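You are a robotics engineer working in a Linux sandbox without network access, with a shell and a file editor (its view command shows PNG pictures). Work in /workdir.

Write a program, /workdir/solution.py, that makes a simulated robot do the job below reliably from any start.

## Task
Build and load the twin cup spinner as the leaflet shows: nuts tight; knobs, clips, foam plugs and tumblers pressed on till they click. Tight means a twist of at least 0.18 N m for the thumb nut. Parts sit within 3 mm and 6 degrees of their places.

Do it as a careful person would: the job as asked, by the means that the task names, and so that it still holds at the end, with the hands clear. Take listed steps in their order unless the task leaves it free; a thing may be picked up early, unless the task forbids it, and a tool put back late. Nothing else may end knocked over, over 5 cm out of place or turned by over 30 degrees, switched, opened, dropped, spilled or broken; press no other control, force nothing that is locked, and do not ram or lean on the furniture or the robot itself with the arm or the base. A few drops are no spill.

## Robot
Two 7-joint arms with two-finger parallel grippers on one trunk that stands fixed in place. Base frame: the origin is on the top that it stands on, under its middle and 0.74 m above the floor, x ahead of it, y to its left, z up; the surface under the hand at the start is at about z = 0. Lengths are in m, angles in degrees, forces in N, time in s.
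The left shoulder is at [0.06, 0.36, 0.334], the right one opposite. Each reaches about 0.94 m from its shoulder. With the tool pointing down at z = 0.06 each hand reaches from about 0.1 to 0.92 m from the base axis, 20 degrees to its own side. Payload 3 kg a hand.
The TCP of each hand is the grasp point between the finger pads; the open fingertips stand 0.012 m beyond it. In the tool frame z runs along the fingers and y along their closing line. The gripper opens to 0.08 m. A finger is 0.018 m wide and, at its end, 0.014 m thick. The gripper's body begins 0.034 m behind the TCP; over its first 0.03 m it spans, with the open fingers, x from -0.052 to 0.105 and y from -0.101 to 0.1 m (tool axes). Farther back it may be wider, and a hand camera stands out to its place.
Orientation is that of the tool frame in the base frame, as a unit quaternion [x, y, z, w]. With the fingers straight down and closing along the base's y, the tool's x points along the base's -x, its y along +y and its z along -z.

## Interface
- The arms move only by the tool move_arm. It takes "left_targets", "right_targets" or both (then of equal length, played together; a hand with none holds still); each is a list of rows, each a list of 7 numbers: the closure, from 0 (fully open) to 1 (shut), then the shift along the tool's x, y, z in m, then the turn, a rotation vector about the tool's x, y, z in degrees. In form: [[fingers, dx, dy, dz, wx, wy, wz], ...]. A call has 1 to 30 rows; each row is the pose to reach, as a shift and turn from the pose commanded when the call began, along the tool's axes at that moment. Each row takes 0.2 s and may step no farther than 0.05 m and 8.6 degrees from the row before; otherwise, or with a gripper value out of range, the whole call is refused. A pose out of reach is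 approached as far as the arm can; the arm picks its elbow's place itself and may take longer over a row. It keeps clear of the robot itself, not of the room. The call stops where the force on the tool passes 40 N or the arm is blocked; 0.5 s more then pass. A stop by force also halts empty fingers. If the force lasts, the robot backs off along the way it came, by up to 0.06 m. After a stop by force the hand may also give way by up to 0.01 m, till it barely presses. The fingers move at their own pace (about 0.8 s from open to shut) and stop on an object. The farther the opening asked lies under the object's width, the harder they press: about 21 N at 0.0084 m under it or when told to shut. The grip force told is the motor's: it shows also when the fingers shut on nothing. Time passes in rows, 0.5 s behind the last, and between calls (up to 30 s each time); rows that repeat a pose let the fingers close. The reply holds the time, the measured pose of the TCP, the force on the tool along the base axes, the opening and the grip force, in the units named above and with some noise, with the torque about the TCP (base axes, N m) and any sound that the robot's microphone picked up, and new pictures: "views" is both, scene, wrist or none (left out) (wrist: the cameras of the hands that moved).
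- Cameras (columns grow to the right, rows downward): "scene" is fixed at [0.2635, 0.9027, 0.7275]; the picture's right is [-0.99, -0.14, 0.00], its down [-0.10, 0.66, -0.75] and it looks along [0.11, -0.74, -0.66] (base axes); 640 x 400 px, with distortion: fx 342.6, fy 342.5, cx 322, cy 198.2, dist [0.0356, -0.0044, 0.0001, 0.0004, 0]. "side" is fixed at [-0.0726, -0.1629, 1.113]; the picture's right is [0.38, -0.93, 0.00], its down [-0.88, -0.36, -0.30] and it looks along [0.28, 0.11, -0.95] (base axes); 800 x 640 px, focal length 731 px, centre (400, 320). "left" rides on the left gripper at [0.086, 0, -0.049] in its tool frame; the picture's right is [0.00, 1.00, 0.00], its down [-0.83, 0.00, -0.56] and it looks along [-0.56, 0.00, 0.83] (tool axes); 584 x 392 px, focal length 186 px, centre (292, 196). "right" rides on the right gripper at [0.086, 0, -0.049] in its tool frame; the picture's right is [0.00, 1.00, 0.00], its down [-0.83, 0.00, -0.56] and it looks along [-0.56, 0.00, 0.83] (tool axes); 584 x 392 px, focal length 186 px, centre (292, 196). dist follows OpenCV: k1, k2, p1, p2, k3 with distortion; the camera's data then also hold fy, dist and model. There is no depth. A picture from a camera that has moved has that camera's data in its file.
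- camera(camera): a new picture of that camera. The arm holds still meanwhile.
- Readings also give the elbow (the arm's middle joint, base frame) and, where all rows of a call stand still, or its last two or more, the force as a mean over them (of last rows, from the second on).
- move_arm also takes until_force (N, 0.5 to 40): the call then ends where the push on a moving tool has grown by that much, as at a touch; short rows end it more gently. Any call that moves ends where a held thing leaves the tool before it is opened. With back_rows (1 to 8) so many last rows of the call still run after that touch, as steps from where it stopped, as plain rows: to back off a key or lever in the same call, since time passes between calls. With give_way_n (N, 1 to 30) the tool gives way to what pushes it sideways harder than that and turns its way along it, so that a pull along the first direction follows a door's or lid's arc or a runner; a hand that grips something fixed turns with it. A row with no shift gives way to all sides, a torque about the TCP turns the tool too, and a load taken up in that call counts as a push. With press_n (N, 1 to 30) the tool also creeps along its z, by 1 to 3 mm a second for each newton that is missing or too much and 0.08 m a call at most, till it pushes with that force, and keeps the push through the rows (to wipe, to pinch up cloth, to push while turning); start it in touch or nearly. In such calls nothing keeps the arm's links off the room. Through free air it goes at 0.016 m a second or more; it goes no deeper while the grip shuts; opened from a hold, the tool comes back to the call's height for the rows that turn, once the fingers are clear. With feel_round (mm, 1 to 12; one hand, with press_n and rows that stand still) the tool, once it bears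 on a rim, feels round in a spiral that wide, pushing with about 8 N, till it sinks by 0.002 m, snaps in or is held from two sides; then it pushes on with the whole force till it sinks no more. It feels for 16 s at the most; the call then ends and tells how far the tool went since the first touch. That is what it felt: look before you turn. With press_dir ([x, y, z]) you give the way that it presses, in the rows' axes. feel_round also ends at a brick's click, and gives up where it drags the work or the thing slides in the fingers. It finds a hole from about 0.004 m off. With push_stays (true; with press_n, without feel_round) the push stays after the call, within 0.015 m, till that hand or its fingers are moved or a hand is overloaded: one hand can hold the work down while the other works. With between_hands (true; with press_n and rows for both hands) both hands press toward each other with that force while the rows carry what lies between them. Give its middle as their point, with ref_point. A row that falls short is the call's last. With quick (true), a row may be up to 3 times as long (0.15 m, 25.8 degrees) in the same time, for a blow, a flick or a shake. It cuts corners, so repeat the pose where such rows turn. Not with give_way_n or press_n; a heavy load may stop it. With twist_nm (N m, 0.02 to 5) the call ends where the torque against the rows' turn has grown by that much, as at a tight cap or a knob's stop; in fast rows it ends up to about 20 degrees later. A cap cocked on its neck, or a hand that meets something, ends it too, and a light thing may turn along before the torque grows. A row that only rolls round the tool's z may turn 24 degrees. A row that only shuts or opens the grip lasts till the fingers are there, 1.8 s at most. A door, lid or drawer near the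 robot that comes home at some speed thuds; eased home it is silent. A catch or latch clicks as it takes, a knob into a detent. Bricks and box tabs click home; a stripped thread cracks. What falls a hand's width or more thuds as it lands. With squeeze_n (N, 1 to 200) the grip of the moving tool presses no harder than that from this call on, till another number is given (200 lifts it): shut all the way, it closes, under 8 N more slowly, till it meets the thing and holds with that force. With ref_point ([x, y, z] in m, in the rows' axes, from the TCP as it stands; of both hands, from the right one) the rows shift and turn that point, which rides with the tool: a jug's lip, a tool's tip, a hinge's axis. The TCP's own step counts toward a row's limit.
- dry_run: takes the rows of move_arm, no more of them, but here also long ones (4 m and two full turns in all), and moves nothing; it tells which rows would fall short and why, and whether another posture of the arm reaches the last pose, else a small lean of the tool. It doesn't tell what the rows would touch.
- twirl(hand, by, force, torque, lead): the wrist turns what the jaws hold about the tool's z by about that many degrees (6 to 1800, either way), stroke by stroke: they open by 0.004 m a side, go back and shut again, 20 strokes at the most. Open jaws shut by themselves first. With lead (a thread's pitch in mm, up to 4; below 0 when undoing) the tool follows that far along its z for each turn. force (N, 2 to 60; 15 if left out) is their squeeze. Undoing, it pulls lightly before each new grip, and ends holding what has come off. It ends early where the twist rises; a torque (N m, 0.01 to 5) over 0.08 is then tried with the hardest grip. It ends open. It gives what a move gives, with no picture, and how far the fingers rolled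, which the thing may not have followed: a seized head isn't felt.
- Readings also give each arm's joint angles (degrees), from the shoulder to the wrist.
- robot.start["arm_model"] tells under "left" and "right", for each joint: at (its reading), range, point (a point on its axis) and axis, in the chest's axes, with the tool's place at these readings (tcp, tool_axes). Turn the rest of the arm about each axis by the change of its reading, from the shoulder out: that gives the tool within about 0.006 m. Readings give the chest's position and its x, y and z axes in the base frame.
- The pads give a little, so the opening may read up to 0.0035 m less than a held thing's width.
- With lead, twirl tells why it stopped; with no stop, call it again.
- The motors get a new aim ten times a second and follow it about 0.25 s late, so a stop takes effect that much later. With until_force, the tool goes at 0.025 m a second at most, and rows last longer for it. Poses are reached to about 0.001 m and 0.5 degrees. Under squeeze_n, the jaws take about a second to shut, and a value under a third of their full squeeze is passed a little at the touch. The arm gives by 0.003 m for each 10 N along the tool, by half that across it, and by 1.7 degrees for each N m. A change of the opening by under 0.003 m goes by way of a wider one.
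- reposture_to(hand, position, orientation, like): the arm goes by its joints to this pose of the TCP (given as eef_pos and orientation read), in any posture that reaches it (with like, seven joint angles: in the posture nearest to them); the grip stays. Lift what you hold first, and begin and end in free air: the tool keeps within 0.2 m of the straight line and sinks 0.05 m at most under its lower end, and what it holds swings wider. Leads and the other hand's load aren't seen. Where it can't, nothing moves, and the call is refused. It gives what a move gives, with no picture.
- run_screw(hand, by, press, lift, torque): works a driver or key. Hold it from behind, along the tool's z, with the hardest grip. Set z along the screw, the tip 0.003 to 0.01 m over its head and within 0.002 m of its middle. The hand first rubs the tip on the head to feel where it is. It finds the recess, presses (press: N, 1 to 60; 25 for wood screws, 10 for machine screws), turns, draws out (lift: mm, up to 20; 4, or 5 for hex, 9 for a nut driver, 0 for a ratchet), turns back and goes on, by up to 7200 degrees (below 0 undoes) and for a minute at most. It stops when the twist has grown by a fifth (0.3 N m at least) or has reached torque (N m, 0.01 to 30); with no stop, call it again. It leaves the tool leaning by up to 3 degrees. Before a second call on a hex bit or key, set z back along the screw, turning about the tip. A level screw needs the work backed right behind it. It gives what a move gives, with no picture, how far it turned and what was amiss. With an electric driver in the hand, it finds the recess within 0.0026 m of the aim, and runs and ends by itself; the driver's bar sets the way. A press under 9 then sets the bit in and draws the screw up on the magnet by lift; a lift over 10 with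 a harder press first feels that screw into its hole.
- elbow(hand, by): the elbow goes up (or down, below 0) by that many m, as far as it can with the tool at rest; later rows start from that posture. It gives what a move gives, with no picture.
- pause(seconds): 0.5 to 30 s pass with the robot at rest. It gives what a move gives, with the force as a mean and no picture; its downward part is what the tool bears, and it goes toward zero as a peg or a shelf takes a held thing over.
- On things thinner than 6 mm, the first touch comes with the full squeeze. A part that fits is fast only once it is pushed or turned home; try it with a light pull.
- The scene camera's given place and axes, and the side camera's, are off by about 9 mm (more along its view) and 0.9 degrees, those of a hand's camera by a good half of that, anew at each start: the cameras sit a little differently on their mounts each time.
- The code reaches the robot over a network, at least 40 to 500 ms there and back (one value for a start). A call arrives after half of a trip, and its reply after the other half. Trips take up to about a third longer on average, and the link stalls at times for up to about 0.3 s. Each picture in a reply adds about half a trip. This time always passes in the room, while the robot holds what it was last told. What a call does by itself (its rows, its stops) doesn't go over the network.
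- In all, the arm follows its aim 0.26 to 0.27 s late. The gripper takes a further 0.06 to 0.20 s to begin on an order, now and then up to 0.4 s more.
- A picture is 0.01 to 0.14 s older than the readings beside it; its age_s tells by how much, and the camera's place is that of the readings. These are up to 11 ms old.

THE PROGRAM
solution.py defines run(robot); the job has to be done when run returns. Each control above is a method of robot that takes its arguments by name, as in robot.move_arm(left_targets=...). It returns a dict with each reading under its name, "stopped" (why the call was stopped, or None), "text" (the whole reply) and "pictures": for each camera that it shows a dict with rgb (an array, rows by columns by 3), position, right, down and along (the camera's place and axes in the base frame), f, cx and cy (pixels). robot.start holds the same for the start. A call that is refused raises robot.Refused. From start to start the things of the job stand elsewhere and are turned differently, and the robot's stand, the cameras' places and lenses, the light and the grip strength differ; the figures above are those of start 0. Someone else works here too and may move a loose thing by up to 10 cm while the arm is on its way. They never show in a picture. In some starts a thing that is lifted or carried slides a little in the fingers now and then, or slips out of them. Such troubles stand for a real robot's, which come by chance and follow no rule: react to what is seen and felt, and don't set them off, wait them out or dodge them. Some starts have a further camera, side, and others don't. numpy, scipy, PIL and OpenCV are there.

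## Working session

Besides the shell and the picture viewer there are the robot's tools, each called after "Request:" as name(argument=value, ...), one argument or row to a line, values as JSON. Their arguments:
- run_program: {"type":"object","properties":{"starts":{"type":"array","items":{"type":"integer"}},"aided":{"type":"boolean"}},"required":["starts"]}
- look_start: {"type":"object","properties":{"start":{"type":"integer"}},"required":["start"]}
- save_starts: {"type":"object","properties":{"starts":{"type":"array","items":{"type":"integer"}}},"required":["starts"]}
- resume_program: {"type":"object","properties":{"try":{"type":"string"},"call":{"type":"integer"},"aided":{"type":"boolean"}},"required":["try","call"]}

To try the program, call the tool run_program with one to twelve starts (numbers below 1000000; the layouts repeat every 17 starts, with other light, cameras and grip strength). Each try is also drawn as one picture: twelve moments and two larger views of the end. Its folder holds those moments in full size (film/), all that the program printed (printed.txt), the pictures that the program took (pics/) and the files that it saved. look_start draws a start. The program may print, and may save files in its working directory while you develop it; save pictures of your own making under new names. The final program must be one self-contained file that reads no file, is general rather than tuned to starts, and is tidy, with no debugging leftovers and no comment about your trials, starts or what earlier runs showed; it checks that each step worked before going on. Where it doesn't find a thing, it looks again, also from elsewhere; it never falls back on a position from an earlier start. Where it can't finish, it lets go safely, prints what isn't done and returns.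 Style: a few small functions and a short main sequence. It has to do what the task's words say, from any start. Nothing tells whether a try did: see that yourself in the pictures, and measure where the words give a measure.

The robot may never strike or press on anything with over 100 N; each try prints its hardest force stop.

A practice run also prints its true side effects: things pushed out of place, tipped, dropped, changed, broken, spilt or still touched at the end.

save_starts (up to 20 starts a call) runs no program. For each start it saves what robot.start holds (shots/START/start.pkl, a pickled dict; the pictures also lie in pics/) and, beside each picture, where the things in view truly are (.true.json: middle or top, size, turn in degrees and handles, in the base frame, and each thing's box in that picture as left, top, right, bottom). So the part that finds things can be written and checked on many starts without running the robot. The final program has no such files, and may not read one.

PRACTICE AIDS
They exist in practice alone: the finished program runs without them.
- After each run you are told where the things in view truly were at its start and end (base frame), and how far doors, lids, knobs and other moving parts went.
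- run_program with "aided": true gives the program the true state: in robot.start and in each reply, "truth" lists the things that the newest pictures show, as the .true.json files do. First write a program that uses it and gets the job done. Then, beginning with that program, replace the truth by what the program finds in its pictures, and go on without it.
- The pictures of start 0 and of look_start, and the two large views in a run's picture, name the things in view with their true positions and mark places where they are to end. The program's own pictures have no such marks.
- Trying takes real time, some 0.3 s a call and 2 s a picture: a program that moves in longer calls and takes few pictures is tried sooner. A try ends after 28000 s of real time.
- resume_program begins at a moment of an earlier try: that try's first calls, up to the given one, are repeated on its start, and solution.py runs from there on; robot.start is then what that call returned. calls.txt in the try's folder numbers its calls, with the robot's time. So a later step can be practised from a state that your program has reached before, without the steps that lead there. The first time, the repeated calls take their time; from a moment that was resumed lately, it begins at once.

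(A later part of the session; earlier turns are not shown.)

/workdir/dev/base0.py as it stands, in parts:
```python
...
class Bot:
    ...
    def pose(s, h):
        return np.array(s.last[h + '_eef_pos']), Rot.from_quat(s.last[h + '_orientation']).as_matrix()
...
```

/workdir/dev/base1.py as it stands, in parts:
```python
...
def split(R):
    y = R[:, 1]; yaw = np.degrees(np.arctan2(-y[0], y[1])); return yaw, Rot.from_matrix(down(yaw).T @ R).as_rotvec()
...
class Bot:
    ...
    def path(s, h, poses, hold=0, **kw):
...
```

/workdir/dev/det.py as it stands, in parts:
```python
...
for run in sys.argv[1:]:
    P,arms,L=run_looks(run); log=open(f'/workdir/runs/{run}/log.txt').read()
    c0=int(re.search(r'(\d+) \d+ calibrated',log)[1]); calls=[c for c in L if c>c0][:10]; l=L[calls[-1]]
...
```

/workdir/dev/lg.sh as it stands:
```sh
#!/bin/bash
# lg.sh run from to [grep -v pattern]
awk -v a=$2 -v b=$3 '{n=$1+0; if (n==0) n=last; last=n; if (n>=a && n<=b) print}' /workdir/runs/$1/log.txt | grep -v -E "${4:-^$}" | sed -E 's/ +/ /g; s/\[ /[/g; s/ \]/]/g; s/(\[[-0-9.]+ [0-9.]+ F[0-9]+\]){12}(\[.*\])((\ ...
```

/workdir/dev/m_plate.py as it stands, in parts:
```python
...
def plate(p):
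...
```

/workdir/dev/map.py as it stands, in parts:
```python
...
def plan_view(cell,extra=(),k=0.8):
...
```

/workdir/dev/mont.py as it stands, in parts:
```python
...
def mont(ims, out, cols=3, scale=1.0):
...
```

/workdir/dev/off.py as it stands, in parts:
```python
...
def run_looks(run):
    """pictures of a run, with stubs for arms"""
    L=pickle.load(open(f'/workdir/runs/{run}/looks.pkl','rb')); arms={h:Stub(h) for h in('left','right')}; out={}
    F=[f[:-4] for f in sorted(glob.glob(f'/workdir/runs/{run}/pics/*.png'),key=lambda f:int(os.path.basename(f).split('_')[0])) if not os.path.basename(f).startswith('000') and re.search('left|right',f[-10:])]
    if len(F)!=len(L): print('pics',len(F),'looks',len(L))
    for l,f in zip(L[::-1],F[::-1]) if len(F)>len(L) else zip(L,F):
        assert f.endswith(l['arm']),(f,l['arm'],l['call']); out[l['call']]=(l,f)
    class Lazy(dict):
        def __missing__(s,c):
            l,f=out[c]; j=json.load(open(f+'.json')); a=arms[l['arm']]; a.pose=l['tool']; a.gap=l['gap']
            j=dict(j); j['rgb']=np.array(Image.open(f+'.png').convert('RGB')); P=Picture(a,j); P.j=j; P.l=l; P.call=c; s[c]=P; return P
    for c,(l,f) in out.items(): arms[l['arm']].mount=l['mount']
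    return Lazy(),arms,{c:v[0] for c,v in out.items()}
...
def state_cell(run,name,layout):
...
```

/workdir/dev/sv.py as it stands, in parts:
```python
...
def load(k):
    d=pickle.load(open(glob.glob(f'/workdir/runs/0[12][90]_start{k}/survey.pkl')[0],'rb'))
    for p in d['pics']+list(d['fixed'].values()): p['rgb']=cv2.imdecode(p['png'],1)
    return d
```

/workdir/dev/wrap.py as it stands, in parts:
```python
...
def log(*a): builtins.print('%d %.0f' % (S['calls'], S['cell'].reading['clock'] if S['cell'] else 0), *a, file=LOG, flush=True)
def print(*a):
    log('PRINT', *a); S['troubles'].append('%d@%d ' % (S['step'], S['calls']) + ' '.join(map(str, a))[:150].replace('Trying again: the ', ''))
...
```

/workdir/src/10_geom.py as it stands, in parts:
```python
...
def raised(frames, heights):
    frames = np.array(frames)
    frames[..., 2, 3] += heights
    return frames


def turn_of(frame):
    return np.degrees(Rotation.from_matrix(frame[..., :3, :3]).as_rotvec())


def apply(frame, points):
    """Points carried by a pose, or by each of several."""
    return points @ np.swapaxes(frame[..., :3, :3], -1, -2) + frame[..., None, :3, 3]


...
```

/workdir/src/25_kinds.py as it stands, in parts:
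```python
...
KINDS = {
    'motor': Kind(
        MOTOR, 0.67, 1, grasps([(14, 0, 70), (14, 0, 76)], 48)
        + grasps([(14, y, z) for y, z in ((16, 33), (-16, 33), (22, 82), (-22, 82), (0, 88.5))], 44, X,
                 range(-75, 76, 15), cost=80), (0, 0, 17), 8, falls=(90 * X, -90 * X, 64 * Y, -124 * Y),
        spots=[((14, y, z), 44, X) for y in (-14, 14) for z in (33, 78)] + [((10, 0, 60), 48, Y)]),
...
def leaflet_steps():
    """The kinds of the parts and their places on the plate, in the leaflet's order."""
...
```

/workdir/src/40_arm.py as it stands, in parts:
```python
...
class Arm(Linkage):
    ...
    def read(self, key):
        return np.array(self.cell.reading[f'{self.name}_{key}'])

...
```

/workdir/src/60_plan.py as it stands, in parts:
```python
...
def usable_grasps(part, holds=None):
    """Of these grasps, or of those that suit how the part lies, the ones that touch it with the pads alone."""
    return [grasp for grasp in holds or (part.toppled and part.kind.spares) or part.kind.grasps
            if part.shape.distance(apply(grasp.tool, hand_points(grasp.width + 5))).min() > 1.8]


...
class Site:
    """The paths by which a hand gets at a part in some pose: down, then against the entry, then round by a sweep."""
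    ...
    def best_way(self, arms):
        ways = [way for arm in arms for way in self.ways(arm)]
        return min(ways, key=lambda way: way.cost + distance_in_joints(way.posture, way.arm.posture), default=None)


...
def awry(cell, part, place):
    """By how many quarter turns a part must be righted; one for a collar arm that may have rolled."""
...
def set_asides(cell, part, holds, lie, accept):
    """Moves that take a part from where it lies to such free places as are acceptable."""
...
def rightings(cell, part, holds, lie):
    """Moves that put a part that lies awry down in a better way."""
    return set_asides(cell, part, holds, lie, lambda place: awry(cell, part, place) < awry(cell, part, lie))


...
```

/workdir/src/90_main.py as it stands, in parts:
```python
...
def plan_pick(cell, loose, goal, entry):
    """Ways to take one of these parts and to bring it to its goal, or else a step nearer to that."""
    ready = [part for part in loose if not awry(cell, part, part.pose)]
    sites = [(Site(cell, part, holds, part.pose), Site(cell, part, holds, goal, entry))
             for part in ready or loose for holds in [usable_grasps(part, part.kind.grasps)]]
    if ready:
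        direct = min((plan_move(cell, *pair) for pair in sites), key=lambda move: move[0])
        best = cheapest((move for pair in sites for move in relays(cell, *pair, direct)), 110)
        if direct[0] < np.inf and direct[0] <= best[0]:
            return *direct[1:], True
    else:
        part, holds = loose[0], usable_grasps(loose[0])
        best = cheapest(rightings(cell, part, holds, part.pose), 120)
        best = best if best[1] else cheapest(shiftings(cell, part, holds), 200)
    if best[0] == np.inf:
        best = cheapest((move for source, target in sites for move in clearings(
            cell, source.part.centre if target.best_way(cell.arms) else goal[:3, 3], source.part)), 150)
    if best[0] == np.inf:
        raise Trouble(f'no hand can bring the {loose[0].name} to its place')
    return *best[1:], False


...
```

```bash
cd /workdir; W=130 python dev/sum.py runs/049_start1* | grep -E 'FAIL|049'
```

```text
049_start102
   8 knob @1186: DROPt(-165,-25,132) nohandx12 FAIL
   14 pink arm @1457: DROPt(78,8,161) nohandx12 FAIL nohand
049_start103
   1 motor @93: DROPt(-277,16,159) set nohandx12 FAIL nohand
049_start104
   6 nut @548: nottherex2 set elsew set DROPt(-168,-35,190) set nohandx9 FAIL
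   16 clip @1214: set DROPt(-213,-9,163) nohandx12 FAIL
049_start105
   10 saddle @633: DROPl(-275,105,91) set nohandx12 FAIL
   16 clip @914: nohandx13 FAIL
   18 pink plug @1010: notplace set SLIP lostx5 notthere set SLIP lost set SLIP lost touch set FAIL SLIP
049_start107
   13 green arm @743: DROPt(47,67,155) set nohomex2 set nohomex2 set nohomex2 set nohomex2 set s set nohomex2 set nohomex2 set FAIL SLID
049_start108
   5 nut @659: DROPt(-364,-175,48) lostx4 set notthere notplace lostx6 FAIL
   6 nut @1149: notthere lost nottherex2 set DROPt(-373,-124,127) nohandx8 FAIL
   12 tray @1552: set DROPt(-173,-60,167) set nohandx12 FAIL
   15 clip @1807: DROPt(-243,146,170) set nohandx12 FAIL
   16 clip @1854: nohandx13 FAIL
049_start110
049_start113
   14 pink arm @1440: set DROPt(-194,10,158) set nohomex2 set nohomex2 setx2 nohomex2 set nohomex2 set nohomex2 setx2 nohomex2 setx2 FAIL nohome
049_start116
   6 nut @442: DROPt(-314,156,156) nohandx12 FAIL
   8 knob @497: DROPt(-170,36,156) touchx2 set touch setx2 nohandx9 FAIL
   10 saddle @734: DROPl(-264,253,71) set nohandx12 FAIL
   13 green arm @1056: set DROPt(266,93,152) set s set nohomex2 set SLID set nohomex2 set nohomex2 setx2 nohomex2 setx2 nohomex2 setx2 nohome FAIL nohome
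049_start118
   6 nut @628: set DROPt(-258,-14,64) nohome lostx11 FAIL
   14 pink arm @1950: set nohomex2 set SLID setx2 DROPt(-66,-178,134) set nohomex2 set nohomex2 set nohomex2 set nohomex2 set nohome FAIL nohome
```

```bash
cd /workdir; for d in 050_start120 048_start69 049_start103 049_start118; do echo $d; grep -n '~' runs/$d/log.txt | grep -v -E 'heard|torque grew|left the tool|as much as was asked|sank|held from' | cut -c1-230 | head -5; done; cat runs/050_start120/printed.txt | cut -c1-200; grep -c . runs/050_start120/calls.txt; grep -v -E ' s (move_arm|camera|reposture_to)$' runs/050_start120/calls.txt | head; grep '~' runs/050_start120/log.txt | sed -E 's/^.*\]([0-9]+ [0-9]+ +~)/\1/' | cut -c1-150; cat dev/map.py dev/topple.py dev/fake.py
```

```text
050_start120
137:367 761   ~ move_arm stopped in row 10 (left hand): the force on the tool passed its limit at 40 N (the readings are from after the
048_start69
24:65 156   ~ move_arm stopped in row 11 (right hand): the force on the tool passed its limit at 40 N (the readings are from after th
049_start103
24:63 151   ~ move_arm stopped in row 15 (right hand): the force on the tool passed its limit at 40 N (the readings are from after th
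049_start118
248:674 1763   ~ move_arm stopped in row 6 (right hand): the force on the tool passed its limit at 40 N (the readings are from after the
step 20 cpu 197 MB 349 | 0@62 right hand met something | 17@1056 slid green plug [-0.8  0.   0.8] 0.7 was 0.45 | 20@1163 The spinner is built and loaded.
1166
62 140   ~ move_arm stopped in row 5 (right hand): the force on the tool changed by as much as was asked; the commanded pose now l
337 716   ~ move_arm stopped in row 4 (left hand): the torque grew by the amount asked; the commanded pose is now the measured one
367 761   ~ move_arm stopped in row 10 (left hand): the force on the tool passed its limit at 40 N (the readings are from after the
572 1190   ~ move_arm stopped in row 2 (right hand): the torque grew by the amount asked; the commanded pose is now the measured one
733 1551   ~ move_arm stopped in row 3 (left hand): the torque grew by the amount asked; the commanded pose is now the measured one
757 1587   ~ move_arm heard: snap None
784 1630   ~ move_arm heard: snap None
993 1986   ~ move_arm heard: snap None
1025 2043   ~ move_arm heard: snap None
1062 2115   ~ move_arm heard: snap None
1094 2177   ~ move_arm heard: snap None
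1123 2248   ~ move_arm heard: snap None
1155 2317   ~ move_arm heard: snap None
"""map.py run:state ... : plan view"""
exec(open('/workdir/dev/off.py').read())
def plan_view(cell,extra=(),k=0.8):
    y0=cell.plate.pose[1,3]; im=np.full((int(760*k),int(1150*k),3),235,'u1'); px=lambda p:(np.c_[y0+575-p[:,1],760-p[:,0]]*k).astype(np.int32)
    col=dict(gold=(200,160,60),red=(220,0,0),black=(30,30,30),white=(255,255,255),blue=(120,150,220),green=(0,160,0),pink=(240,80,170),steel=(130,130,130))
    T=[t for t in cell.obstacles() if t.name not in('bench','wall','keep off','mast','unseen')]+list(extra)
    for t in T:
        for s in t.shape.solids:
            P=apply(t.pose,s.skin(25 if s.half.max()>60 else 6)); P=P[P[:,2]<150]
            if len(P): h=cv2.convexHull(px(P)); cv2.fillConvexPoly(im,h,col.get(s.colour,(180,180,180))); cv2.polylines(im,[h],True,(0,0,0))
    return im
if __name__=='__main__' and ':' in sys.argv[-1]:
    mont([plan_view(state_cell(*a.split(':'),int(a.split(':')[0].split('start')[1])%17)) for a in sys.argv[1:]],'/workdir/v/a.png',2)
"""planner test for fallen parts: topple.py start steps"""
exec(open('/workdir/dev/off.py').read())
k=int(sys.argv[1]); rng=np.random.default_rng(k)
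for step in eval(sys.argv[2]):
    name,place=leaflet_steps()[step-1]
    for ri,rest in enumerate(KINDS[name].rests):
      if ri==0: continue
      for where in ('bench','plate'):
        cell=state_cell('036_start%d'%k,'%02d'%step,k%17); part=[p for p in cell.parts if p.name==name and p.place is None][0]
        goal=cell.plate.pose@place; entry=cell.plate.pose[:3,:3]@part.kind.entry
        for _ in range(3000):
            c=(rng.uniform(-170,170),rng.uniform(-90,90),7) if where=='plate' else (rng.uniform(-420,420),rng.uniform(-140,120),0)
            T=cell.plate.pose@pose(c,rng.uniform(0,360)*Z)@pose(-apply(rest,part.shape.centre)[0]*(1,1,0))@rest
            if clearance(apply(raised(T,1),part.shape.skin)[None],cell.standing(part))[0]>0.5: break
        else: continue
        part.pose=T; t0=time.time(); out=[]
        for _ in range(5):
            try: a,b,final=plan_pick(cell,[part],goal,entry)
            except Trouble: out.append('NONE'); break
            a.part.pose=b.place; out.append('%s%s%d %d/%d>%d'%('' if a.part is part else a.part.name+' ',a.arm.name[0],a.cost+b.cost,tilt(a.path[0]),tilt(b.path[0]),np.degrees(np.arccos(b.place[2,2].clip(-1,1)))))
            if final: break
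        print(step,name,turn_of(rest).round(),where,np.round(c[:2]),'%ds'%(time.time()-t0),' | '.join(out),flush=True)
"""kinematic stand-in for the robot, for offline planner tests"""
import pickle, json
class Fake:
    class Refused(Exception): pass
    def __init__(s, k):
        s.start = pickle.load(open(f'/workdir/shots/{k}/start.pkl', 'rb')); s.state = dict(s.start)
        seen = {}
        for c in ('scene', 'side', 'left', 'right'):
            j = json.load(open(f'/workdir/shots/{k}/pics/000_{c}.true.json')); j = j['things'] if isinstance(j, dict) else j
            for t in j: seen[(t['name'], tuple(t['centre']))] = t
        s.start['truth'] = list(seen.values()); s.L = {h: Linkage(s.start, h) for h in ('left', 'right')}; s.calls = 0
    def put(s, h, q):
        T = s.L[h].forward(q[None])[0][0]; s.state = dict(s.state); s.calls += 1
        s.state['clock'] += .8 + abs(q - s.state[h + '_joint angles']).max() / 42
        s.state.update({h + '_joint angles': q.tolist(), h + '_eef_pos': (T[:3, 3] / 1e3).tolist(), h + '_orientation': Rotation.from_matrix(T[:3, :3]).as_quat().tolist()})
        return s.state
    def reposture_to(s, hand, position, orientation, like): return s.put(hand, np.array(like))
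    def camera(s, camera): return dict(pictures=s.start['pictures'])
```

```bash
cd /workdir; W=230 dev/lg.sh 050_start120 340 385 | head -22; echo; W=230 dev/lg.sh 049_start118 655 700 | head -22; cat dev/st.py; cat dev/p1.py | head -40
```

```text
342 723 == step 5 install nut cpu 94
344 727 take nut left cost 0 tilt 36 gap 41 width 25 at [0. 0. 18.]
347 735 spot nut [-0.0 0.2 0.0/0.3] like 0.92 fit [-0.0 0.3 -0.4/0.7] 
349 737 spot nut [-0.2 -0.0 0.0/-0.0] like 0.83 fit [-0.4 -0.1 -0.2/-0.0] 
353 742 taken gap 24.4 grip 38.9 F [0.4 -0.4 0.] slid [-1.2 0. -0.7]
353 742 mount nut left cost 87 tilt 36 gap 32 width 25 at [0. 0. 18.]
358 749 hold 29 0.74 gap 24.4 
358 749 plate [-0.1 0.3 0.0/0.1] fit [-0.2 0.7 0.2/0.2] found 0.65 
360 754 hold 29 0.58 gap 24.4 
360 754 plate [-0.1 -0.0 0.0/0.1] fit [-0.1 -0.0 0.5/0.3] found 0.56 
362 757 hold 29 0.69 gap 24.4 
362 757 plate [-0.3 0.1 0.0/-0.1] fit [-0.6 0.2 0.8/-0.1] found 0.53 
367 761 ~ move_arm stopped in row 10 (left hand): the force on the tool passed its limit at 40 N (the readings are from after the
367 763 push 4 left 0.1 side [-0.1 0.2 0.] F [-1.2 -1.2 4.2] T [24. 25. -2.] 
368 765 push 4 left 0.2 side [-0.1 0.3 0.] F [-0.8 0.3 -0.7] T [-33. -22. 1.] 
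372 770 mounted
373 770 plate [0.0 0.2 0.0/0.0] fit [0.1 0.4 0.4/0.0] found 0.65 
373 770 seated True nut [-0.1 0.2 0.2/0.0] [0.4 0.7] 0.78 
373 770 == step 5 tighten cpu 102
373 770 strokes nut right cost 74 tilt -27 gap 32 width 25 at [0. 0. 21.5] sweep 30
381 792 plate [0.1 -0.3 0.0/0.0] fit [0.2 -0.7 -0.3/0.0] found 0.73 
[0.0 24.8 F1][0.0 24.5 F1][0.0 25.4 F1][0.0 24.7 F1][0.0 25.3 F3][0.0 24.8 F3][0.0 24.5 F1][0.0 24.8 F4][0.0 25.1 F3][0.0 25.6 F3][0.0 24.5 F1][0.0 24.2 F3]411 853 plate [-0.1 -0.1 0.0/-0.0] fit [-0.2 -0.2 0.5/-0.0] found 0.72 

657 1716 spot nut [0.8 0.5 0.0/-0.2] like 0.77 fit [1.6 1.1 0.1/-0.4] 
659 1722 spot nut [0.1 -0.3 0.0/0.5] like 0.42 fit [0.2 -0.6 -0.5/1.1] 
663 1729 taken gap 27.5 grip 25.0 F [0.3 -0.1 -0.2] slid [-0.5 0. 0.5]
663 1729 mount nut right cost 57 tilt -18 gap 32 width 25 at [0. 0. 18.]
665 1731 hold 17 0.43 gap 27.5 
665 1731 plate [0.1 -0.5 0.0/0.0] fit [0.3 -0.9 -0.0/0.1] found 0.61 true[0.1 -0.4 0.0]
667 1737 hold 17 0.28 gap 27.5 
667 1737 plate [0.1 0.0 0.0/0.0] fit [0.2 0.0 0.2/0.0] found 0.54 true[0.0 -0.4 0.0]
669 1740 hold 17 0.37 gap 27.5 
669 1740 plate [0.1 -0.0 0.0/-0.0] fit [0.2 -0.0 0.3/-0.0] found 0.50 true[-0.1 -0.4 0.0]
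671 1747 push 4 left 3.1 side [0.4 -0.4 0.] F [0. 0.7 3.2] T [1. -3. -1.] 
672 1750 push 4 left 3.1 side [0.4 -0.4 0.] F [0.8 -0. 3.6] T [2. 1. 2.] 
674 1763 ~ move_arm stopped in row 6 (right hand): the force on the tool passed its limit at 40 N (the readings are from after the
674 1775 push 4 {'feel_round': 4} left -2.5 side [-13.5 -5.2 0.] F [0.8 0.5 0.] T [-3. -2. 0.] 
675 1777 push 8 left -2.6 side [-13.5 -5.5 0.] F [1.4 -1. 6.9] T [-5. 9. 5.] 
675 1777 PRINT Trying again: the nut did not go home
681 1787 seek nut [357.2 -217.3 24.3]
696 1822 astray ['nut']
696 1822 stray 0.00 False
"""st.py run state seekcall : redo a seek offline"""
exec(open('/workdir/dev/off.py').read())
run=sys.argv[1]; P,arms,L=run_looks(run); cell=state_cell(run,sys.argv[2],int(run.split('start')[1])%17); c0=int(sys.argv[3])
cs=[c for c in L if c>c0][:4]; l=L[cs[0]]; cell.plate.riders=[]; cell.plate.pose=l['plate']; cell.parts=parts_of(l)
part=[p for p in cell.parts if p.astray][0]; centre=part.centre; t0=time.time()
views=lambda *a:[P[c] for c in cs]
ov=look_near(cell,centre*(1,1,0),3); print('astray',[p.name for p in cell.parts if p.astray])
s,pl=find_stray(cell,part,ov); print(run,part.name,'%.2f of %.2f'%(s,part.kind.likeness),'time %.0f'%(time.time()-t0))
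if pl is not None:
    part.pose=pl; rel=inv(cell.plate.pose)@pl; print('  centre',part.centre,'on plate',rel[:3,3],turn_of(rel),[(shortfall(part,cell.plate.pose@p,cell.plate.pose[:3,:3]@part.kind.entry)) for n,p in leaflet_steps() if n==part.name])
    mont([draw(P[c],[part]+[p for p in cell.loose() if norm(p.centre-part.centre)<45],crop=70,size=300) for c in cs],sys.argv[4] if len(sys.argv)>4 else '/workdir/v/a.png',4)
exec(open('/workdir/dev/off.py').read())
for k in eval(sys.argv[1]):
    cell=offline_cell(k); t0=time.time(); out=[]; P0=cell.plate.pose
    def drag_plate(cell,way,goal): cell.plate.pose=goal
    if len(sys.argv)<3: make_room(cell,cell.plate.pose)
    fixed=[t for t in cell.obstacles(cell.plate,*cell.parts) if t.name!='bench']; staying=[p for p in cell.parts if p.name not in('motor','bridge','nut')]
    if len(sys.argv)>2: sp=apply(cell.plate.pose,hand_space()); print(clearance(sp,fixed).round(),clearance(sp[:6],staying).round())
    for name,place in leaflet_steps():
        goal=cell.plate.pose@place; entry=cell.plate.pose[:3,:3]@KINDS[name].entry; n=name.split()[-1][:3]
        for _ in range(4):
            try: a,b,final=plan_pick(cell,[p for p in cell.parts if p.name==name and p.place is None],goal,entry)
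            except Trouble: out.append(n+' NONE'); p=[p for p in cell.parts if p.name==name and p.place is None][0]; break
            p=a.part; p.pose=b.place; out.append('%s %s%d %d/%d%s'%(p.name.split()[-1][:3],a.arm.name[0],a.cost+b.cost,tilt(a.path[0]),tilt(b.path[0]),'' if final else ' REL'))
            if final: break
        else: out.append(n+' NONE4'); p=[p for p in cell.parts if p.name==name and p.place is None][0]
        p.pose=goal; p.place=place
        if name=='nut':
            w,s=plan_strokes(cell,p,pose(-6.7*Z)@goal); out[-1]+=' s%d %s%d %d'%(s,w.arm.name[0],w.cost,tilt(w.path[0])) if w else ' NOSTROKE'
    print(k%17,round(time.time()-t0),'DRAG %s %d|'%((cell.plate.pose-P0)[:2,3].round(),yaw_of(cell.plate.pose)-yaw_of(P0))+'|'.join(out),flush=True)
```

```bash
cd /workdir; cat > dev/dead.py <<'E'
"""the dead ends of run 049"""
import sys; _a=sys.argv; sys.argv=['x']
exec(open('/workdir/dev/map.py').read()); sys.argv=_a
CASES=[(102,8),(102,14),(103,1),(104,6),(104,16),(105,10),(108,6),(108,12),(108,15),(116,6),(116,8),(116,10)]
def dead(s,step,run='049'):
    run='%s_start%d'%(run,s); cell=state_cell(run,'%02d'%step,s%17); txt=open(f'/workdir/runs/{run}/log.txt').read()
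    seg=txt[txt.index('== step %d install'%step):]; seg=seg[:seg.index('no hand can')]; call=int(re.findall(r'(\d+) \d+ PRINT',seg)[-1])
    name,place=leaflet_steps()[step-1]
    if os.path.exists(f'/workdir/runs/{run}/state_{step+1:02d}.pkl'): cell=state_cell(run,'%02d'%(step+1),s%17)
    else:
        l=[l for l in pickle.load(open(f'/workdir/runs/{run}/looks.pkl','rb')) if l['call']<=call][-1]; cell.plate.pose=l['plate']
        for p,(n,T,placed,astray,held) in zip(cell.parts,l['parts']):
            p.pose=T
            if astray or held:
                m=re.findall(r'found \[(.*?)\] \[(.*?)\]',seg)[-1]; c,t=(np.array(v.split(),float) for v in m); p.pose=pose(c,t)@pose(-p.shape.centre)
                if held: p.pose=l['tool']@l['hold']; p.pose=raised(p.pose,-apply(p.pose,p.shape.skin)[:,2].min())
    loose=[p for p in cell.parts if p.name==name and p.place is None]
    return cell,loose,cell.plate.pose@place,cell.plate.pose[:3,:3]@KINDS[name].entry
if __name__=='__main__' and len(sys.argv)==1:
    ims=[]
    for s,step in CASES:
        cell,loose,goal,entry=dead(s,step); k=0.8; im=plan_view(cell,k=k); y0=cell.plate.pose[1,3]
        for p in loose:
            c=p.centre; cv2.circle(im,(int((y0+575-c[1])*k),int((760-c[0])*k)),22,(255,0,255),1); rel=inv(cell.plate.pose)@p.pose
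            print(s,step,p.name,c.round(),'rel',apply(rel,p.shape.centre)[0].round(),'up',p.pose[2,:3].round(2),'awry',awry(cell,p,p.pose))
        im=im[100:600,80:620].copy(); cv2.putText(im,'%d/%d'%(s,step),(5,20),0,0.7,(0,0,255),2); ims.append(cv2.resize(im,None,fx=.72,fy=.72,interpolation=cv2.INTER_AREA))
    mont(ims,'/workdir/v/a.png',4)
E
OMP_NUM_THREADS=1 python dev/dead.py
```

```text
102 8 knob [314. 300.   9.] rel [-164.  -26.    9.] up [0. 0. 1.] awry 0
102 14 pink arm [333.  61.  21.] rel [72. 18. 21.] up [ 0.05 -0.    1.  ] awry 1
103 1 motor [287. 350.  55.] rel [-303.  -61.   55.] up [-0.9   0.    0.44] awry 1
103 1 motor [215. 379.  48.] rel [-333. -133.   48.] up [0. 0. 1.] awry 0
104 6 nut [ 355. -283.   17.] rel [-126.   21.   17.] up [0. 0. 1.] awry 0
104 16 clip [  62. -227.   12.] rel [-197. -269.   12.] up [-1.  0.  0.] awry 1
105 10 saddle [493. -50.  18.] rel [-163.  126.   18.] up [0. 1. 0.] awry 1
108 6 nut [ 284. -233.   12.] rel [-155.  -48.   12.] up [-0.87  0.    0.48] awry 1
108 12 tray [ 297. -185.    8.] rel [-204.  -40.    8.] up [0. 0. 1.] awry 0
108 15 clip [668.  -7.  12.] rel [-415.  313.   12.] up [-1.  0.  0.] awry 1
108 15 clip [481. -73.  12.] rel [-332.  133.   12.] up [-1.  0.  0.] awry 1
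116 6 nut [ 219. -134.   12.] rel [-157.  -75.   12.] up [-0.87  0.    0.48] awry 1
116 8 knob [ 323. -115.   10.] rel [-165.   31.   10.] up [-1.  0.  0.] awry 1
116 10 saddle [525.   7.  18.] rel [-265.  246.   18.] up [0. 1. 0.] awry 1
```

View /workdir/v/a.png

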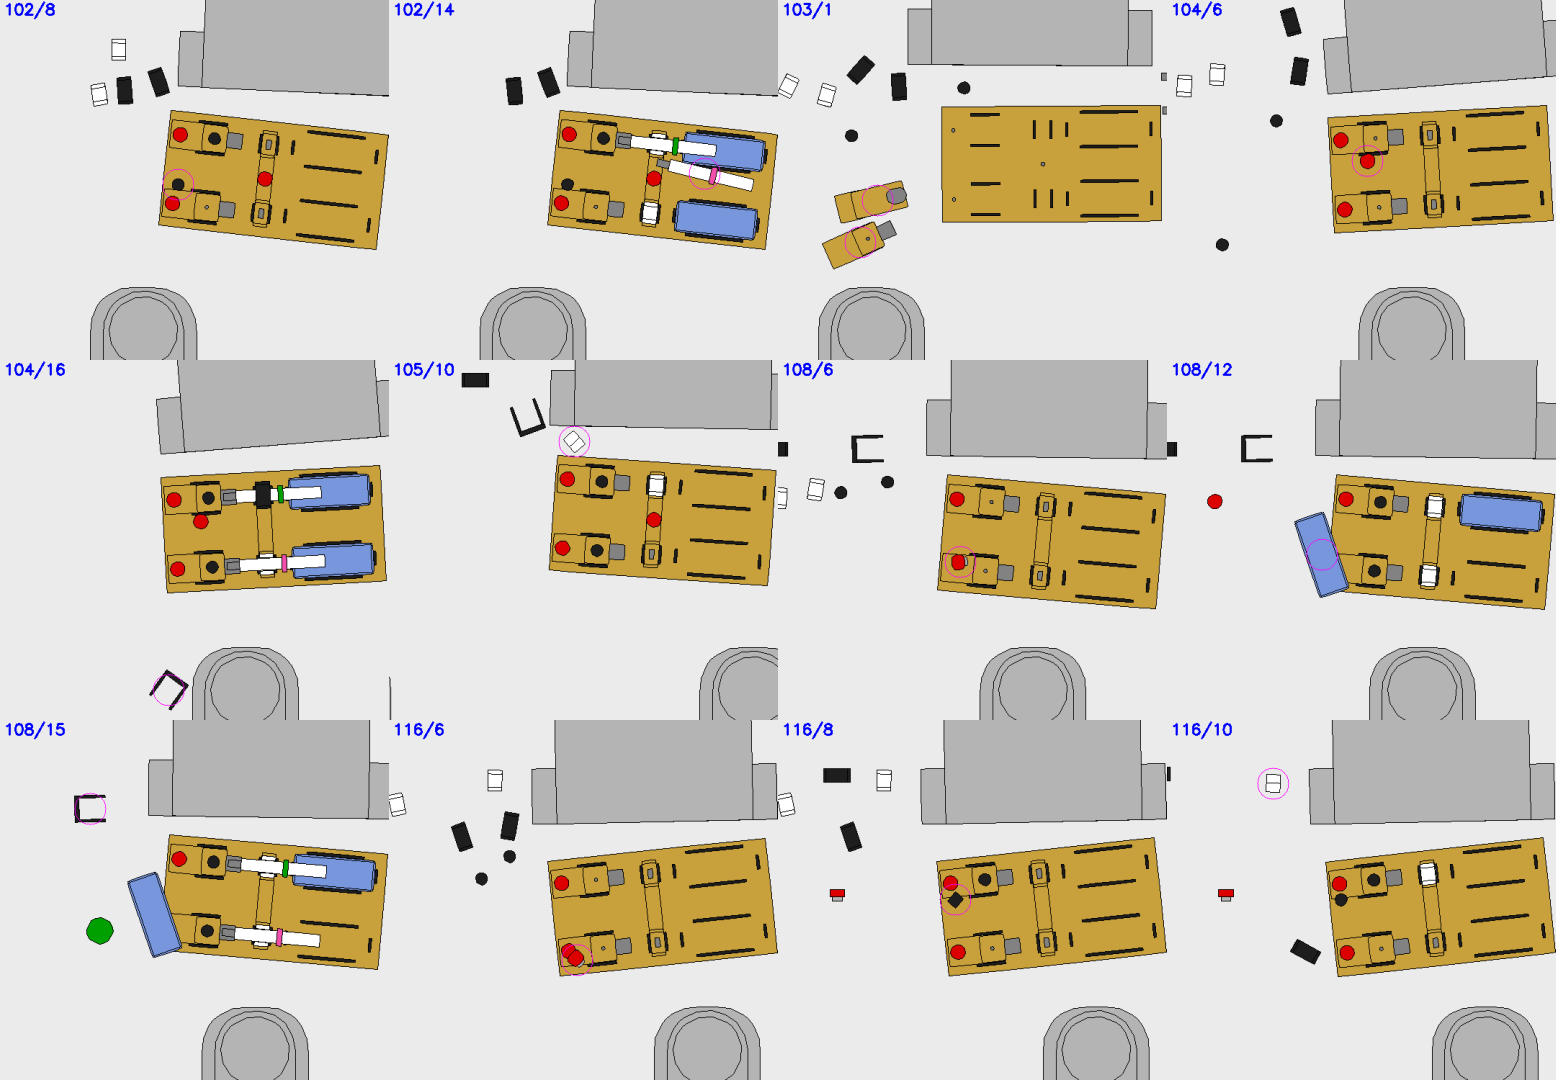

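```bash
cd /workdir; cat > /tmp/g1.py <<'E'
import sys; sys.argv=['x','y']
exec(open('/workdir/dev/dead.py').read())
for s,step in [(116,10),(105,10),(108,15),(104,16),(103,1),(102,14),(104,6)]:
    cell,loose,goal,entry=dead(s,step)
    for part in loose:
        t0=time.time(); holds=usable_grasps(part); src=Site(cell,part,holds,part.pose); w=src.best_way(cell.arms)
        print(s,step,part.name,turn_of(part.pose).round(),'holds',len(holds),'open',len(src.open),'way',w and round(w.cost),end=' ')
        if awry(cell,part,part.pose):
            R=[m[0] for m in rightings(cell,part,holds,part.pose)]; print('rightings',len(R),min(R,default=None),end=' ')
            A=list(itertools.islice(set_asides(cell, part, holds, part.pose, lambda place: awry(cell, part, place)),200)); ok=[m for m in A if m[1]]; print('asides',len(A),len(ok),end=' ')
            print([ (round(m[2].place[2,1]),round(m[2].place[2,0]),round(min([r[0] for r in itertools.islice(rightings(cell,part,holds,m[2].place),20)],default=-1),0)) for m in ok[:6]],end=' ')
        print('%ds'%(time.time()-t0),flush=True)
E
OMP_NUM_THREADS=1 timeout 500 python /tmp/g1.py; W=170 dev/lg.sh 049_start116 734 800 'plate|hold|astray' | head -24
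```

```text
116 10 saddle [ 68. -72. -72.] holds 576 open 0 way None rightings 0 None asides 0 0 [] 0s
105 10 saddle [45. 98. 98.] holds 576 open 0 way None rightings 0 None asides 0 0 [] 0s
108 15 clip [ 77.  64. -77.] holds 646 open 0 way None rightings 0 None asides 0 0 [] 0s
108 15 clip [-70.  69.  70.] holds 646 open 110 way 13 rightings 32 82.68930950423515 asides 64 61 [(0, -1, -1), (0, -1, np.float64(86.0)), (0, -1, np.float64(82.0)), (0, -1, np.float64(74.0)), (0, 1, np.float64(82.0)), (0, -1, -1)] 21s
104 16 clip [ 28.  87. -28.] holds 646 open 0 way None rightings 0 None asides 0 0 [] 0s
103 1 motor [ 42.  54. -68.] holds 305 open 0 way None rightings 0 None asides 0 0 [] 0s
103 1 motor [  0.   0. -66.] holds 76 open 5 way None 0s
102 14 pink arm [  -3.   -2. -104.] holds 30 open 0 way None rightings 0 None asides 0 0 [] 0s
104 6 nut [0. 0. 0.] holds 30 open 0 way None 0s
734 1725 seated True saddle [0.7 -0.3 1.3/-0.1] [1.6 0.9] 0.74 true[1.4 0.3 0.0]
734 1725 == step 10 install saddle cpu 414
734 1725 take saddle left cost 24 tilt 0 gap 52 width 36 at [0. 0. 26.]
739 1735 spot saddle [-0.3 -0.1 0.0/-0.4] like 0.46 fit [-0.7 -0.2 -0.1/-0.8] true[0.7 0.3 0.0]
741 1742 spot saddle [0.1 0.1 0.0/0.7] like 0.55 fit [0.2 0.1 0.2/1.3] true[0.6 0.2 0.0]
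749 1751 PRINT Trying again: fell
750 1753 seek saddle [531.8 7.7 71.3]
761 1768 stray 0.00 False
761 1768 stray 1.07 (array([524.5, 7.3, 18.]), array([68.5, -70.5, -70.5]))
761 1768 found [524.5 7.3 18.] [68.5 -70.5 -70.5] true[0.5 0.7 0.0]
761 1768 seek clip [432. 66. 26.5]
766 1806 REPOSTURE off [6. 10. 31. 127. -11. 54. -96.] [20. 1. 18. 138. -5. 45. -30.] [10. 1. 28. 138. -5. 45. -30.]
772 1814 stray 1.09 (array([232.6, -48.6, 26.5]), array([0. , 0. , 151.4]))
772 1814 found [232.6 -48.6 26.5] [0. 0. 151.4] true[-0.6 0.6 0.5]
772 1814 take clip left cost -7 tilt 0 gap 62 width 46 at [0. 0. 44.]
776 1846 spot clip [-2.6 0.6 0.0/1.3] like 0.8 fit [-2.6 0.6 -0.7/1.3] true[1.9 -0.2 0.5]
778 1848 spot clip [0.2 -0.2 0.0/0.3] like 0.83 fit [0.5 -0.5 -1.7/0.6] true[1.6 0.0 0.5]
782 1853 taken gap 46.0 grip 27.7 F [0.4 0.2 0.2] slid [-0.6 0. -0.2]
782 1853 set_down clip left cost 5 tilt 0 gap 53 width 46 at [0. 0. 44.] [540. 210. 0.]
790 1868 push 3 left 5.0 side [0.2 -0.4 0.] F [-0.3 0.3 2.4] T [3. -6. 0.] 
793 1871 PRINT Trying again: no hand can bring the saddle to its place
793 1871 PRINT Trying again: no hand can bring the saddle to its place
793 1871 PRINT Trying again: no hand can bring the saddle to its place
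793 1871 PRINT Trying again: no hand can bring the saddle to its place
```

```bash
cd /workdir; W=210 python dev/sum.py runs/049_start1{04,08,10,13,18,07,02} | grep -E '^049|   (17|18|19|20|8|2) ' | grep -v -E '^ +[0-9]+ [a-z ]+@[0-9]+: \S+( set(x2)?)?( DONE)?$'; grep -E 'DROP|found|take |mount |push_on|set_down|PRINT|push 4|CLICK' runs/049_start110/log.txt | grep -v 'plate \[.*fit' | awk -v a=$(grep '== step 17' runs/049_start110/log.txt | cut -d' ' -f1) '$1>=a' | head -24 | sed -E 's/ +/ /g' | cut -c1-140
```

```text
049_start104
   19 white tumbler @1321: DROPt(512,88,115) set nohome SLID setx2 PLATE? nohome setx2 PLATE?x2 set nohome setx2 SLID set s set touch nohome set s elsew set notthere FAIL
   20 black tumbler @1756: DROPt(454,-232,112) set s touch s touch set SLID set notthere touch s touch set nohome SLID set notthere set nohome set elsew set PLATE? DONE
049_start108
   8 knob @1333: DROPt(-225,7,149) lost
   17 green plug @1854: nohome PLATE? set touch DROPl(463,-169,56) set nohome setx4 PLATE?
   18 pink plug @2165: DROPt(346,-271,114) set nohome set SLID set touch set s nohome setx3 nohome setx3 nohome setx3 nohome setx3 nohome setx2 nohome setx2 touchx3 FAIL nohome
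049_start110
   17 green plug @1070: DROPl(420,42,100) s touch set touch set touch set touch set touch set touch set touch set touch set touch set touch set touch set touch set FAIL touch
049_start113
   8 knob @629: setx2 DROPt(-258,91,145) nohome setx3 SLID set nohome setx3 waychg nohome setx2 SLID set s set SLID set nohome set missed set waychg nohome short setx4
049_start118
   8 knob @1195: set DROPt(-242,36,127) elsewx2 set s nohome setx2 elsew set s missed nohome setx2 SLID setx2 nohome setx3 missed touch s nohome set missed FAIL
049_start107
049_start102
   2 motor @159: set DROPt(-396,-101,120) touchx12 setx3
   8 knob @1186: DROPt(-165,-25,132) nohandx12 FAIL
[0.0 24.6 F3][0.0 24.7 F1][0.0 24.5 F1][0.0 24.5 F2][0.0 24.7 F2][0.0 25.2 F1]331 759 ~ move_arm stopped in row 11 (right hand): the torque 
[0.0 24.5 F4][0.0 24.6 F1][0.0 24.1 F6][0.0 24.1 F2][0.0 24.2 F0][0.0 24.4 F2]439 1039 ~ move_arm stopped in row 7 (right hand): the torque 
1070 2340 take green plug right cost 2 tilt 75 gap 62 width 46 at [ 0. 0. 81.]
1083 2368 DROP l green plug [ 363.1 -742.7 100.3] on plate [419.9 42.5 100.3]
1086 2372 PRINT Trying again: fell
1087 2373 mount green plug right cost 5 tilt -33 gap 53 width 46 at [-0.1 0. 81. ]
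1090 2377 PRINT slid green plug [0. 0. 1.6] -0.7 was -0.05
1091 2382 PRINT Trying again: the right hand met something
1093 2384 set_down green plug right cost 5 tilt 76 gap 53 width 46 at [ 1.5 0. 81.4] [ 330. -600. 0.]
1096 2394 PRINT Trying again: the right hand met something
1098 2397 set_down green plug right cost 23 tilt 76 gap 53 width 46 at [ 1.5 0. 81.4] [ 330. -600. 0.]
1101 2406 PRINT Trying again: the right hand met something
1103 2409 set_down green plug right cost 81 tilt 76 gap 53 width 46 at [ 1.5 0. 81.4] [ 330. -600. 0.]
1106 2418 PRINT Trying again: the right hand met something
1108 2421 set_down green plug right cost 15 tilt 76 gap 53 width 46 at [ 1.5 0. 81.4] [ 330. -720. 0.]
1111 2429 PRINT Trying again: the right hand met something
1113 2432 set_down green plug right cost 47 tilt 76 gap 53 width 46 at [ 1.5 0. 81.4] [ 330. -720. 0.]
1116 2440 PRINT Trying again: the right hand met something
1118 2443 set_down green plug right cost 46 tilt 76 gap 53 width 46 at [ 1.5 0. 81.4] [ 330. -720. 0.]
1122 2454 PRINT Trying again: the right hand met something
1124 2456 set_down green plug right cost 116 tilt 76 gap 53 width 46 at [ 1.5 0. 81.4] [ 330. -720. 0.]
1127 2464 PRINT Trying again: the right hand met something
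1129 2467 set_down green plug right cost 94 tilt 76 gap 53 width 46 at [ 1.5 0. 81.4] [ 330. -720. 0.]
1132 2477 PRINT Trying again: the right hand met something
```

```bash
cd /workdir; W=150 dev/lg.sh 049_start110 1078 1104 'plate' ; echo 102; W=150 dev/lg.sh 049_start102 185 245 'plate \[|hold|astray|REPOS|~' | head -16; echo 104;  W=140 dev/lg.sh 049_start104 1340 1560 'plate \[|hold|astray|REPOS|~|spot|stray|<|push (12|24)|taken' | head -42
```

```text
1079 2363 spot green plug [-0.0 0.1 0.0/-0.4] like 0.57 fit [-0.0 0.1 -0.4/-0.7] 
1086 2372 PRINT Trying again: fell
1087 2373 mount green plug right cost 5 tilt -33 gap 53 width 46 at [-0.1 0. 81.]
1090 2377 hold 17 0.23 gap 45.2 
1090 2377 PRINT slid green plug [0. 0. 1.6] -0.7 was -0.05
1091 2377 ~ move_arm stopped in row 2 (right hand): the force on the tool changed by as much as was asked; the commanded pose now l
1091 2382 PRINT Trying again: the right hand met something
1093 2384 set_down green plug right cost 5 tilt 76 gap 53 width 46 at [1.5 0. 81.4] [330. -600. 0.]
1095 2388 hold 17 0.20 gap 45.0 
1096 2388 ~ move_arm stopped in row 5 (right hand): the force on the tool changed by as much as was asked; the commanded pose now l
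1096 2394 PRINT Trying again: the right hand met something
1098 2397 set_down green plug right cost 23 tilt 76 gap 53 width 46 at [1.5 0. 81.4] [330. -600. 0.]
1100 2399 hold 17 0.22 gap 45.0 
1101 2399 ~ move_arm stopped in row 5 (right hand): the force on the tool changed by as much as was asked; the commanded pose now l
1101 2406 PRINT Trying again: the right hand met something
1103 2409 set_down green plug right cost 81 tilt 76 gap 53 width 46 at [1.5 0. 81.4] [330. -600. 0.]
102
185 411 spot motor [-0.3 0.1 0.0/-0.4] like 0.73 fit [-0.6 0.2 -0.3/-0.8] true[-0.7 0.3 0.0]
187 415 spot motor [-0.4 -0.1 0.0/-0.1] like 0.74 fit [-0.8 -0.1 -0.7/-0.2] true[-0.3 0.3 0.0]
191 421 taken gap 47.9 grip 22.6 F [-0.7 -0.3 -3.] slid [-0.2 0. -0.1]
191 421 mount motor left cost 78 tilt 45 gap 55 width 48 at [14. 0. 70.]
195 427 PRINT Trying again: fell
196 428 seek motor [272.6 538.4 119.5]
204 439 stray 0.67 (array([277. , 471.4, 21.]), array([0. , 0. , 75.4]))
204 439 stray 0.76 (array([264.4, 485.9, 24.]), array([88.7, 17.8, 17.8]))
204 439 found [264.4 485.9 24.] [88.7 17.8 17.8] true[1.6 0.1 4.0]
204 439 take motor left cost 162 tilt -23 gap 51 width 44 at [14. 22.8 36.6]
209 479 spot motor [0.1 0.4 0.0/0.0] like 0.67 fit [0.3 0.9 0.5/0.0] true[1.4 -0.4 4.0]
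211 483 spot motor [0.0 0.7 0.0/0.1] like 0.62 fit [0.0 1.4 1.8/0.2] true[1.3 -1.1 4.0]
212 485 PRINT Trying again: the left hand met something
214 488 seek motor [264.7 487.1 24.]
224 508 stray 0.88 (array([264.7, 486.8, 24.]), array([88.7, 18.1, 18.1]))
224 508 found [264.7 486.8 24.] [88.7 18.1 18.1] true[1.3 -0.8 4.0]
104
1347 3172 found [325.3 -885.2 26.] [-57.4 76.1 57.4] 
1347 3172 take white tumbler right cost 10 tilt 15 gap 69 width 53 at [0. 0. 100.]
1357 3212 set_down white tumbler right cost 29 tilt 90 gap 60 width 53 at [0. 0. 100.] [330. -900. 0.]
1365 3232 push 3 left 5.4 side [0.3 -0.7 0.] F [-1.1 -0. 3.9] T [-1. -2. 3.] 
1368 3238 take white tumbler right cost 4 tilt 90 gap 69 width 53 at [0. 0. 85.]
1377 3256 mount white tumbler right cost 17 tilt 15 gap 60 width 53 at [0. 0. 85.]
1386 3283 push 4 left 120.1 side [-0. -0.1 0.1] F [4.3 -0.6 -1.] T [-2. -3. 3.] 
1400 3351 PRINT Trying again: the white tumbler did not go home
1405 3358 mount white tumbler right cost 20 tilt 15 gap 61 width 54 at [-2.1 0. 45.2]
1408 3364 PRINT Trying again: the white tumbler has slid in the fingers
1409 3368 set_down white tumbler right cost 18 tilt 0 gap 61 width 54 at [-0.5 0. 51.6] [235. -720. 26.]
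1417 3389 push 3 left 6.6 side [-0.3 0.1 0.] F [-0.5 0.9 -0.4] T [-5. -2. 1.] 
1420 3394 take white tumbler right cost 13 tilt 27 gap 69 width 53 at [-4.6 0. 101.9]
1429 3413 set_down white tumbler right cost 26 tilt -68 gap 60 width 53 at [-4.6 0. 101.9] [240. -720. 0.]
1438 3435 push 3 left 8.1 side [0.6 1.2 0.] F [-1.4 -0.2 3.7] T [1. -6. -2.] 
1441 3440 take white tumbler right cost 3 tilt -30 gap 69 width 53 at [0. 0. 116.]
1450 3459 mount white tumbler right cost 29 tilt 64 gap 60 width 53 at [0. 0. 116.]
1452 3463 PRINT Trying again: the plate is not where it was
1466 3497 found [344.6 -355.2 10.] [0. 0. -80.5] true[-2.6 -0.8 0.0]
1466 3497 mount white tumbler right cost 23 tilt 61 gap 61 width 54 at [0.5 0. 116.3]
1480 3558 push 4 left 118.2 side [0. 0.2 -0.3] F [3. 0.7 -1.5] T [1. -1. 7.] 
1486 3598 PRINT Trying again: the white tumbler did not go home
1491 3605 set_down white tumbler right cost 50 tilt 60 gap 61 width 54 at [-0.5 0. 13.7] [265. -660. 26.]
1501 3634 push 3 left 8.8 side [-0.1 0.2 0.] F [-0.4 1.2 0.8] T [-14. 6. 3.] 
1504 3639 take white tumbler right cost 13 tilt 21 gap 69 width 53 at [-4.8 0. 101.3]
1514 3660 set_down white tumbler right cost 25 tilt -75 gap 60 width 53 at [-4.8 0. 101.3] [270. -660. 0.]
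1523 3681 push 3 left 6.4 side [0.6 0. 0.] F [0.4 -0.2 0.3] T [-2. -1. -1.] 
1526 3685 take white tumbler right cost -4 tilt 75 gap 69 width 53 at [0. 0. 102.]
1536 3706 mount white tumbler right cost 28 tilt -15 gap 60 width 53 at [0. 0. 102.]
1539 3711 PRINT Trying again: the plate is not where it was
1554 3745 found [346.5 -350.8 10.] [0. 0. -80.4] true[-3.5 -1.2 0.0]
1554 3745 mount white tumbler right cost 89 tilt -15 gap 61 width 54 at [-1.4 0. 101.3]
1560 3763 PRINT Trying again: the plate is not where it was
```

```bash
cd /workdir; f() { W=$4 dev/lg.sh $1 $2 $3 'plate \[|hold |astray|REPOS|~|spot|stray|<|push 3|seek' | sed -E 's/ grip .*//; s/ T \[.*\]//; s/ cost [-0-9]+//; s/ gap [0-9]+ width [0-9]+//; s/PRINT (Trying again: )?//; s/^([0-9]+) [0-9]+/\1/'; }; f 049_start104 1377 1500 90 | grep -E 'push'; echo 113; f 049_start113 700 900 90 | head -42;  echo 108; f 049_start108 2165 2500 90 | grep -v -E 'take' | head -34
```

```text
1386 push 4 left 120.1 side [-0. -0.1 0.1] F [4.3 -0.6 -1.] 
1387 push 12 left 119.6 side [0. 0.1 -1.] F [12. 0.8 -1.7] 
1388 push 12 {'feel_round': 4} left 119.3 side [-0. -0. 0.3] F [7.4 -0.2 -1.1] T [1. 
1400 push 24 left 52.1 side [-0. -1.3 -1.7] F [21.7 1.8 -0.7] 
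1480 push 4 left 118.2 side [0. 0.2 -0.3] F [3. 0.7 -1.5] 
1482 push 12 left 116.6 side [0. 0.2 -1.4] F [12.3 -0.7 -2.1] 
1483 push 12 {'feel_round': 4} left 116.7 side [-0. -0.8 -0.5] F [7.8 -0. -2.3] T [-5
1486 push 24 left -4.8 side [-0. -1.7 -2.6] F [21.3 -0.7 -0.7] CLICK
113
701 set_down knob left tilt 0 at [0.7 0. -4.3] [270. 30. 18.]
712 take knob right tilt 45 at [-6.7 0. 0.3]
724 taken gap 20.3
724 set_down knob right tilt -26 at [-6.7 0. 0.3] [261. 30. 1
735 take knob right tilt -23 at [8.8 0. 14.6]
745 taken gap 20.2
745 set_down knob right tilt 48 at [8.8 0. 14.6] [270. 30. 0.
752 the knob has slid in the fingers
755 set_down knob right tilt 48 at [10.9 0. 21.9] [270. 30. 0.
766 take knob left tilt 15 at [0. 0. 22.]
778 taken gap 17.7
778 mount knob left tilt 15 at [0. 0. 22.]
791 push 4 left 7.0 side [-0.7 0.6 0.] F [0.7 -0.1 3.6] 
792 push 12 left 6.8 side [-1.5 0.2 0.] F [-0.3 -1.7 11.6] 
793 push 12 {'feel_round': 4} left 6.6 side [-5.5 -2.7 0.] F [-4.4 2.2 7.3] T [8. 9. 
795 push 24 left -2.9 side [-11.7 -5.1 0.] F [4.7 6.7 23.4] 
795 the knob did not go home
801 set_down knob left tilt 15 at [-0.6 0. -4.] [270. 30. 18.]
812 take knob right tilt 45 at [-6.7 0. 0.3]
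824 taken gap 20.4
824 set_down knob right tilt -26 at [-6.7 0. 0.3] [261. 30. 1
835 take knob right tilt -23 at [8.8 0. 14.6]
845 taken gap 19.8
845 set_down knob right tilt 48 at [8.8 0. 14.6] [390. 60. 0.
857 take knob left tilt 0 at [0. 0. 22.]
869 taken gap 17.5
869 mount knob left tilt 0 at [0. 0. 22.]
871 the way for the knob has changed
872 mount knob left tilt 0 at [-0.7 0. 22.7]
880 push 4 left 9.1 side [-0.7 -0.2 0.] F [0.2 -0.2 2.3] 
881 push 12 left 8.8 side [-1.5 -0.1 0.] F [-1.1 1.3 11.7] 
882 push 12 {'feel_round': 4} left 3.6 side [-7.1 1.6 0.] F [1.4 -0.3 1.1] T [-2. 1. 
884 push 24 left -0.9 side [-9.6 0.4 0.] F [-0.4 0.4 24.9] 
884 the knob did not go home
890 set_down knob left tilt 0 at [0.7 0. -4.7] [240. 30. 18.]
108
2165 seated True green plug [0.5 -0.6 -0.7/-0.4] [0.9 0.4] 0.66 
2165 == step 18 install pink plug cpu 1277
2175 mount pink plug right tilt 60 at [0. 0. 112.]
2179 fell
2189 found [60.6 -583. 22.5] [42.7 82.5 -42.7] true[-0.6 1.0 0.5]
2198 set_down pink plug right tilt -30 at [-2.5 0. 100.3] [18
2219 mount pink plug right tilt 64 at [0. 0. 112.]
2228 push 4 left 64.5 side [-0. 1.2 -0.9] F [3.4 0.9 -0.8] 
2230 push 12 left 61.3 side [-0. 1.2 -1.4] F [11.7 0.5 0.6] 
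2231 push 12 {'feel_round': 4} left 60.8 side [-0. 3.1 -0.9] F [7.3 0.3 0.3] T [-1. 5
2233 push 24 left -26.8 side [-0. 3.2 -0.5] F [-0.3 -0. -0.4] 
2233 the pink plug did not go home
2237 set_down pink plug right tilt -30 at [-0.1 0. 14.9] [330
2239 the pink plug has slid in the fingers
2240 set_down pink plug right tilt 51 at [-1.5 0. 17.9] [147
2262 the right hand met something
2273 found [209.7 -660.9 22.5] [-127.1 0.3 127.1] true[0.3 -0.1 0.5]
2282 set_down pink plug right tilt 90 at [5. 0. 96.] [240. -6
2303 mount pink plug right tilt -45 at [0. 0. 112.]
2308 slid pink plug [-0.8 0. -0.8] 0.0 was 0.55
2313 push 4 left -3.0 side [-0. -0.4 0.2] F [-0.9 -1.2 -0.2] 
2313 the pink plug did not go home
2317 set_down pink plug right tilt 45 at [1.2 0. 14.6] [330. -
2338 set_down pink plug right tilt -27 at [-4.6 0. 28.1] [165
2363 set_down pink plug right tilt 82 at [5. 0. 96.7] [180. -
2384 mount pink plug right tilt 61 at [0. 0. 112.]
2393 push 4 left -4.9 side [0. -0.6 0.1] F [-0.3 -0.2 -0.5] 
2393 the pink plug did not go home
2397 set_down pink plug right tilt -30 at [-0.1 0. 14.8] [330
2422 set_down pink plug right tilt -27 at [-4.6 0. 28.1] [165
2446 set_down pink plug right tilt 82 at [5. 0. 96.7] [180. -
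2467 mount pink plug right tilt 64 at [0. 0. 112.]
2477 push 4 left -5.0 side [0. -0.3 0.3] F [-0.2 -0.1 -0.1] 
2477 the pink plug did not go home
```

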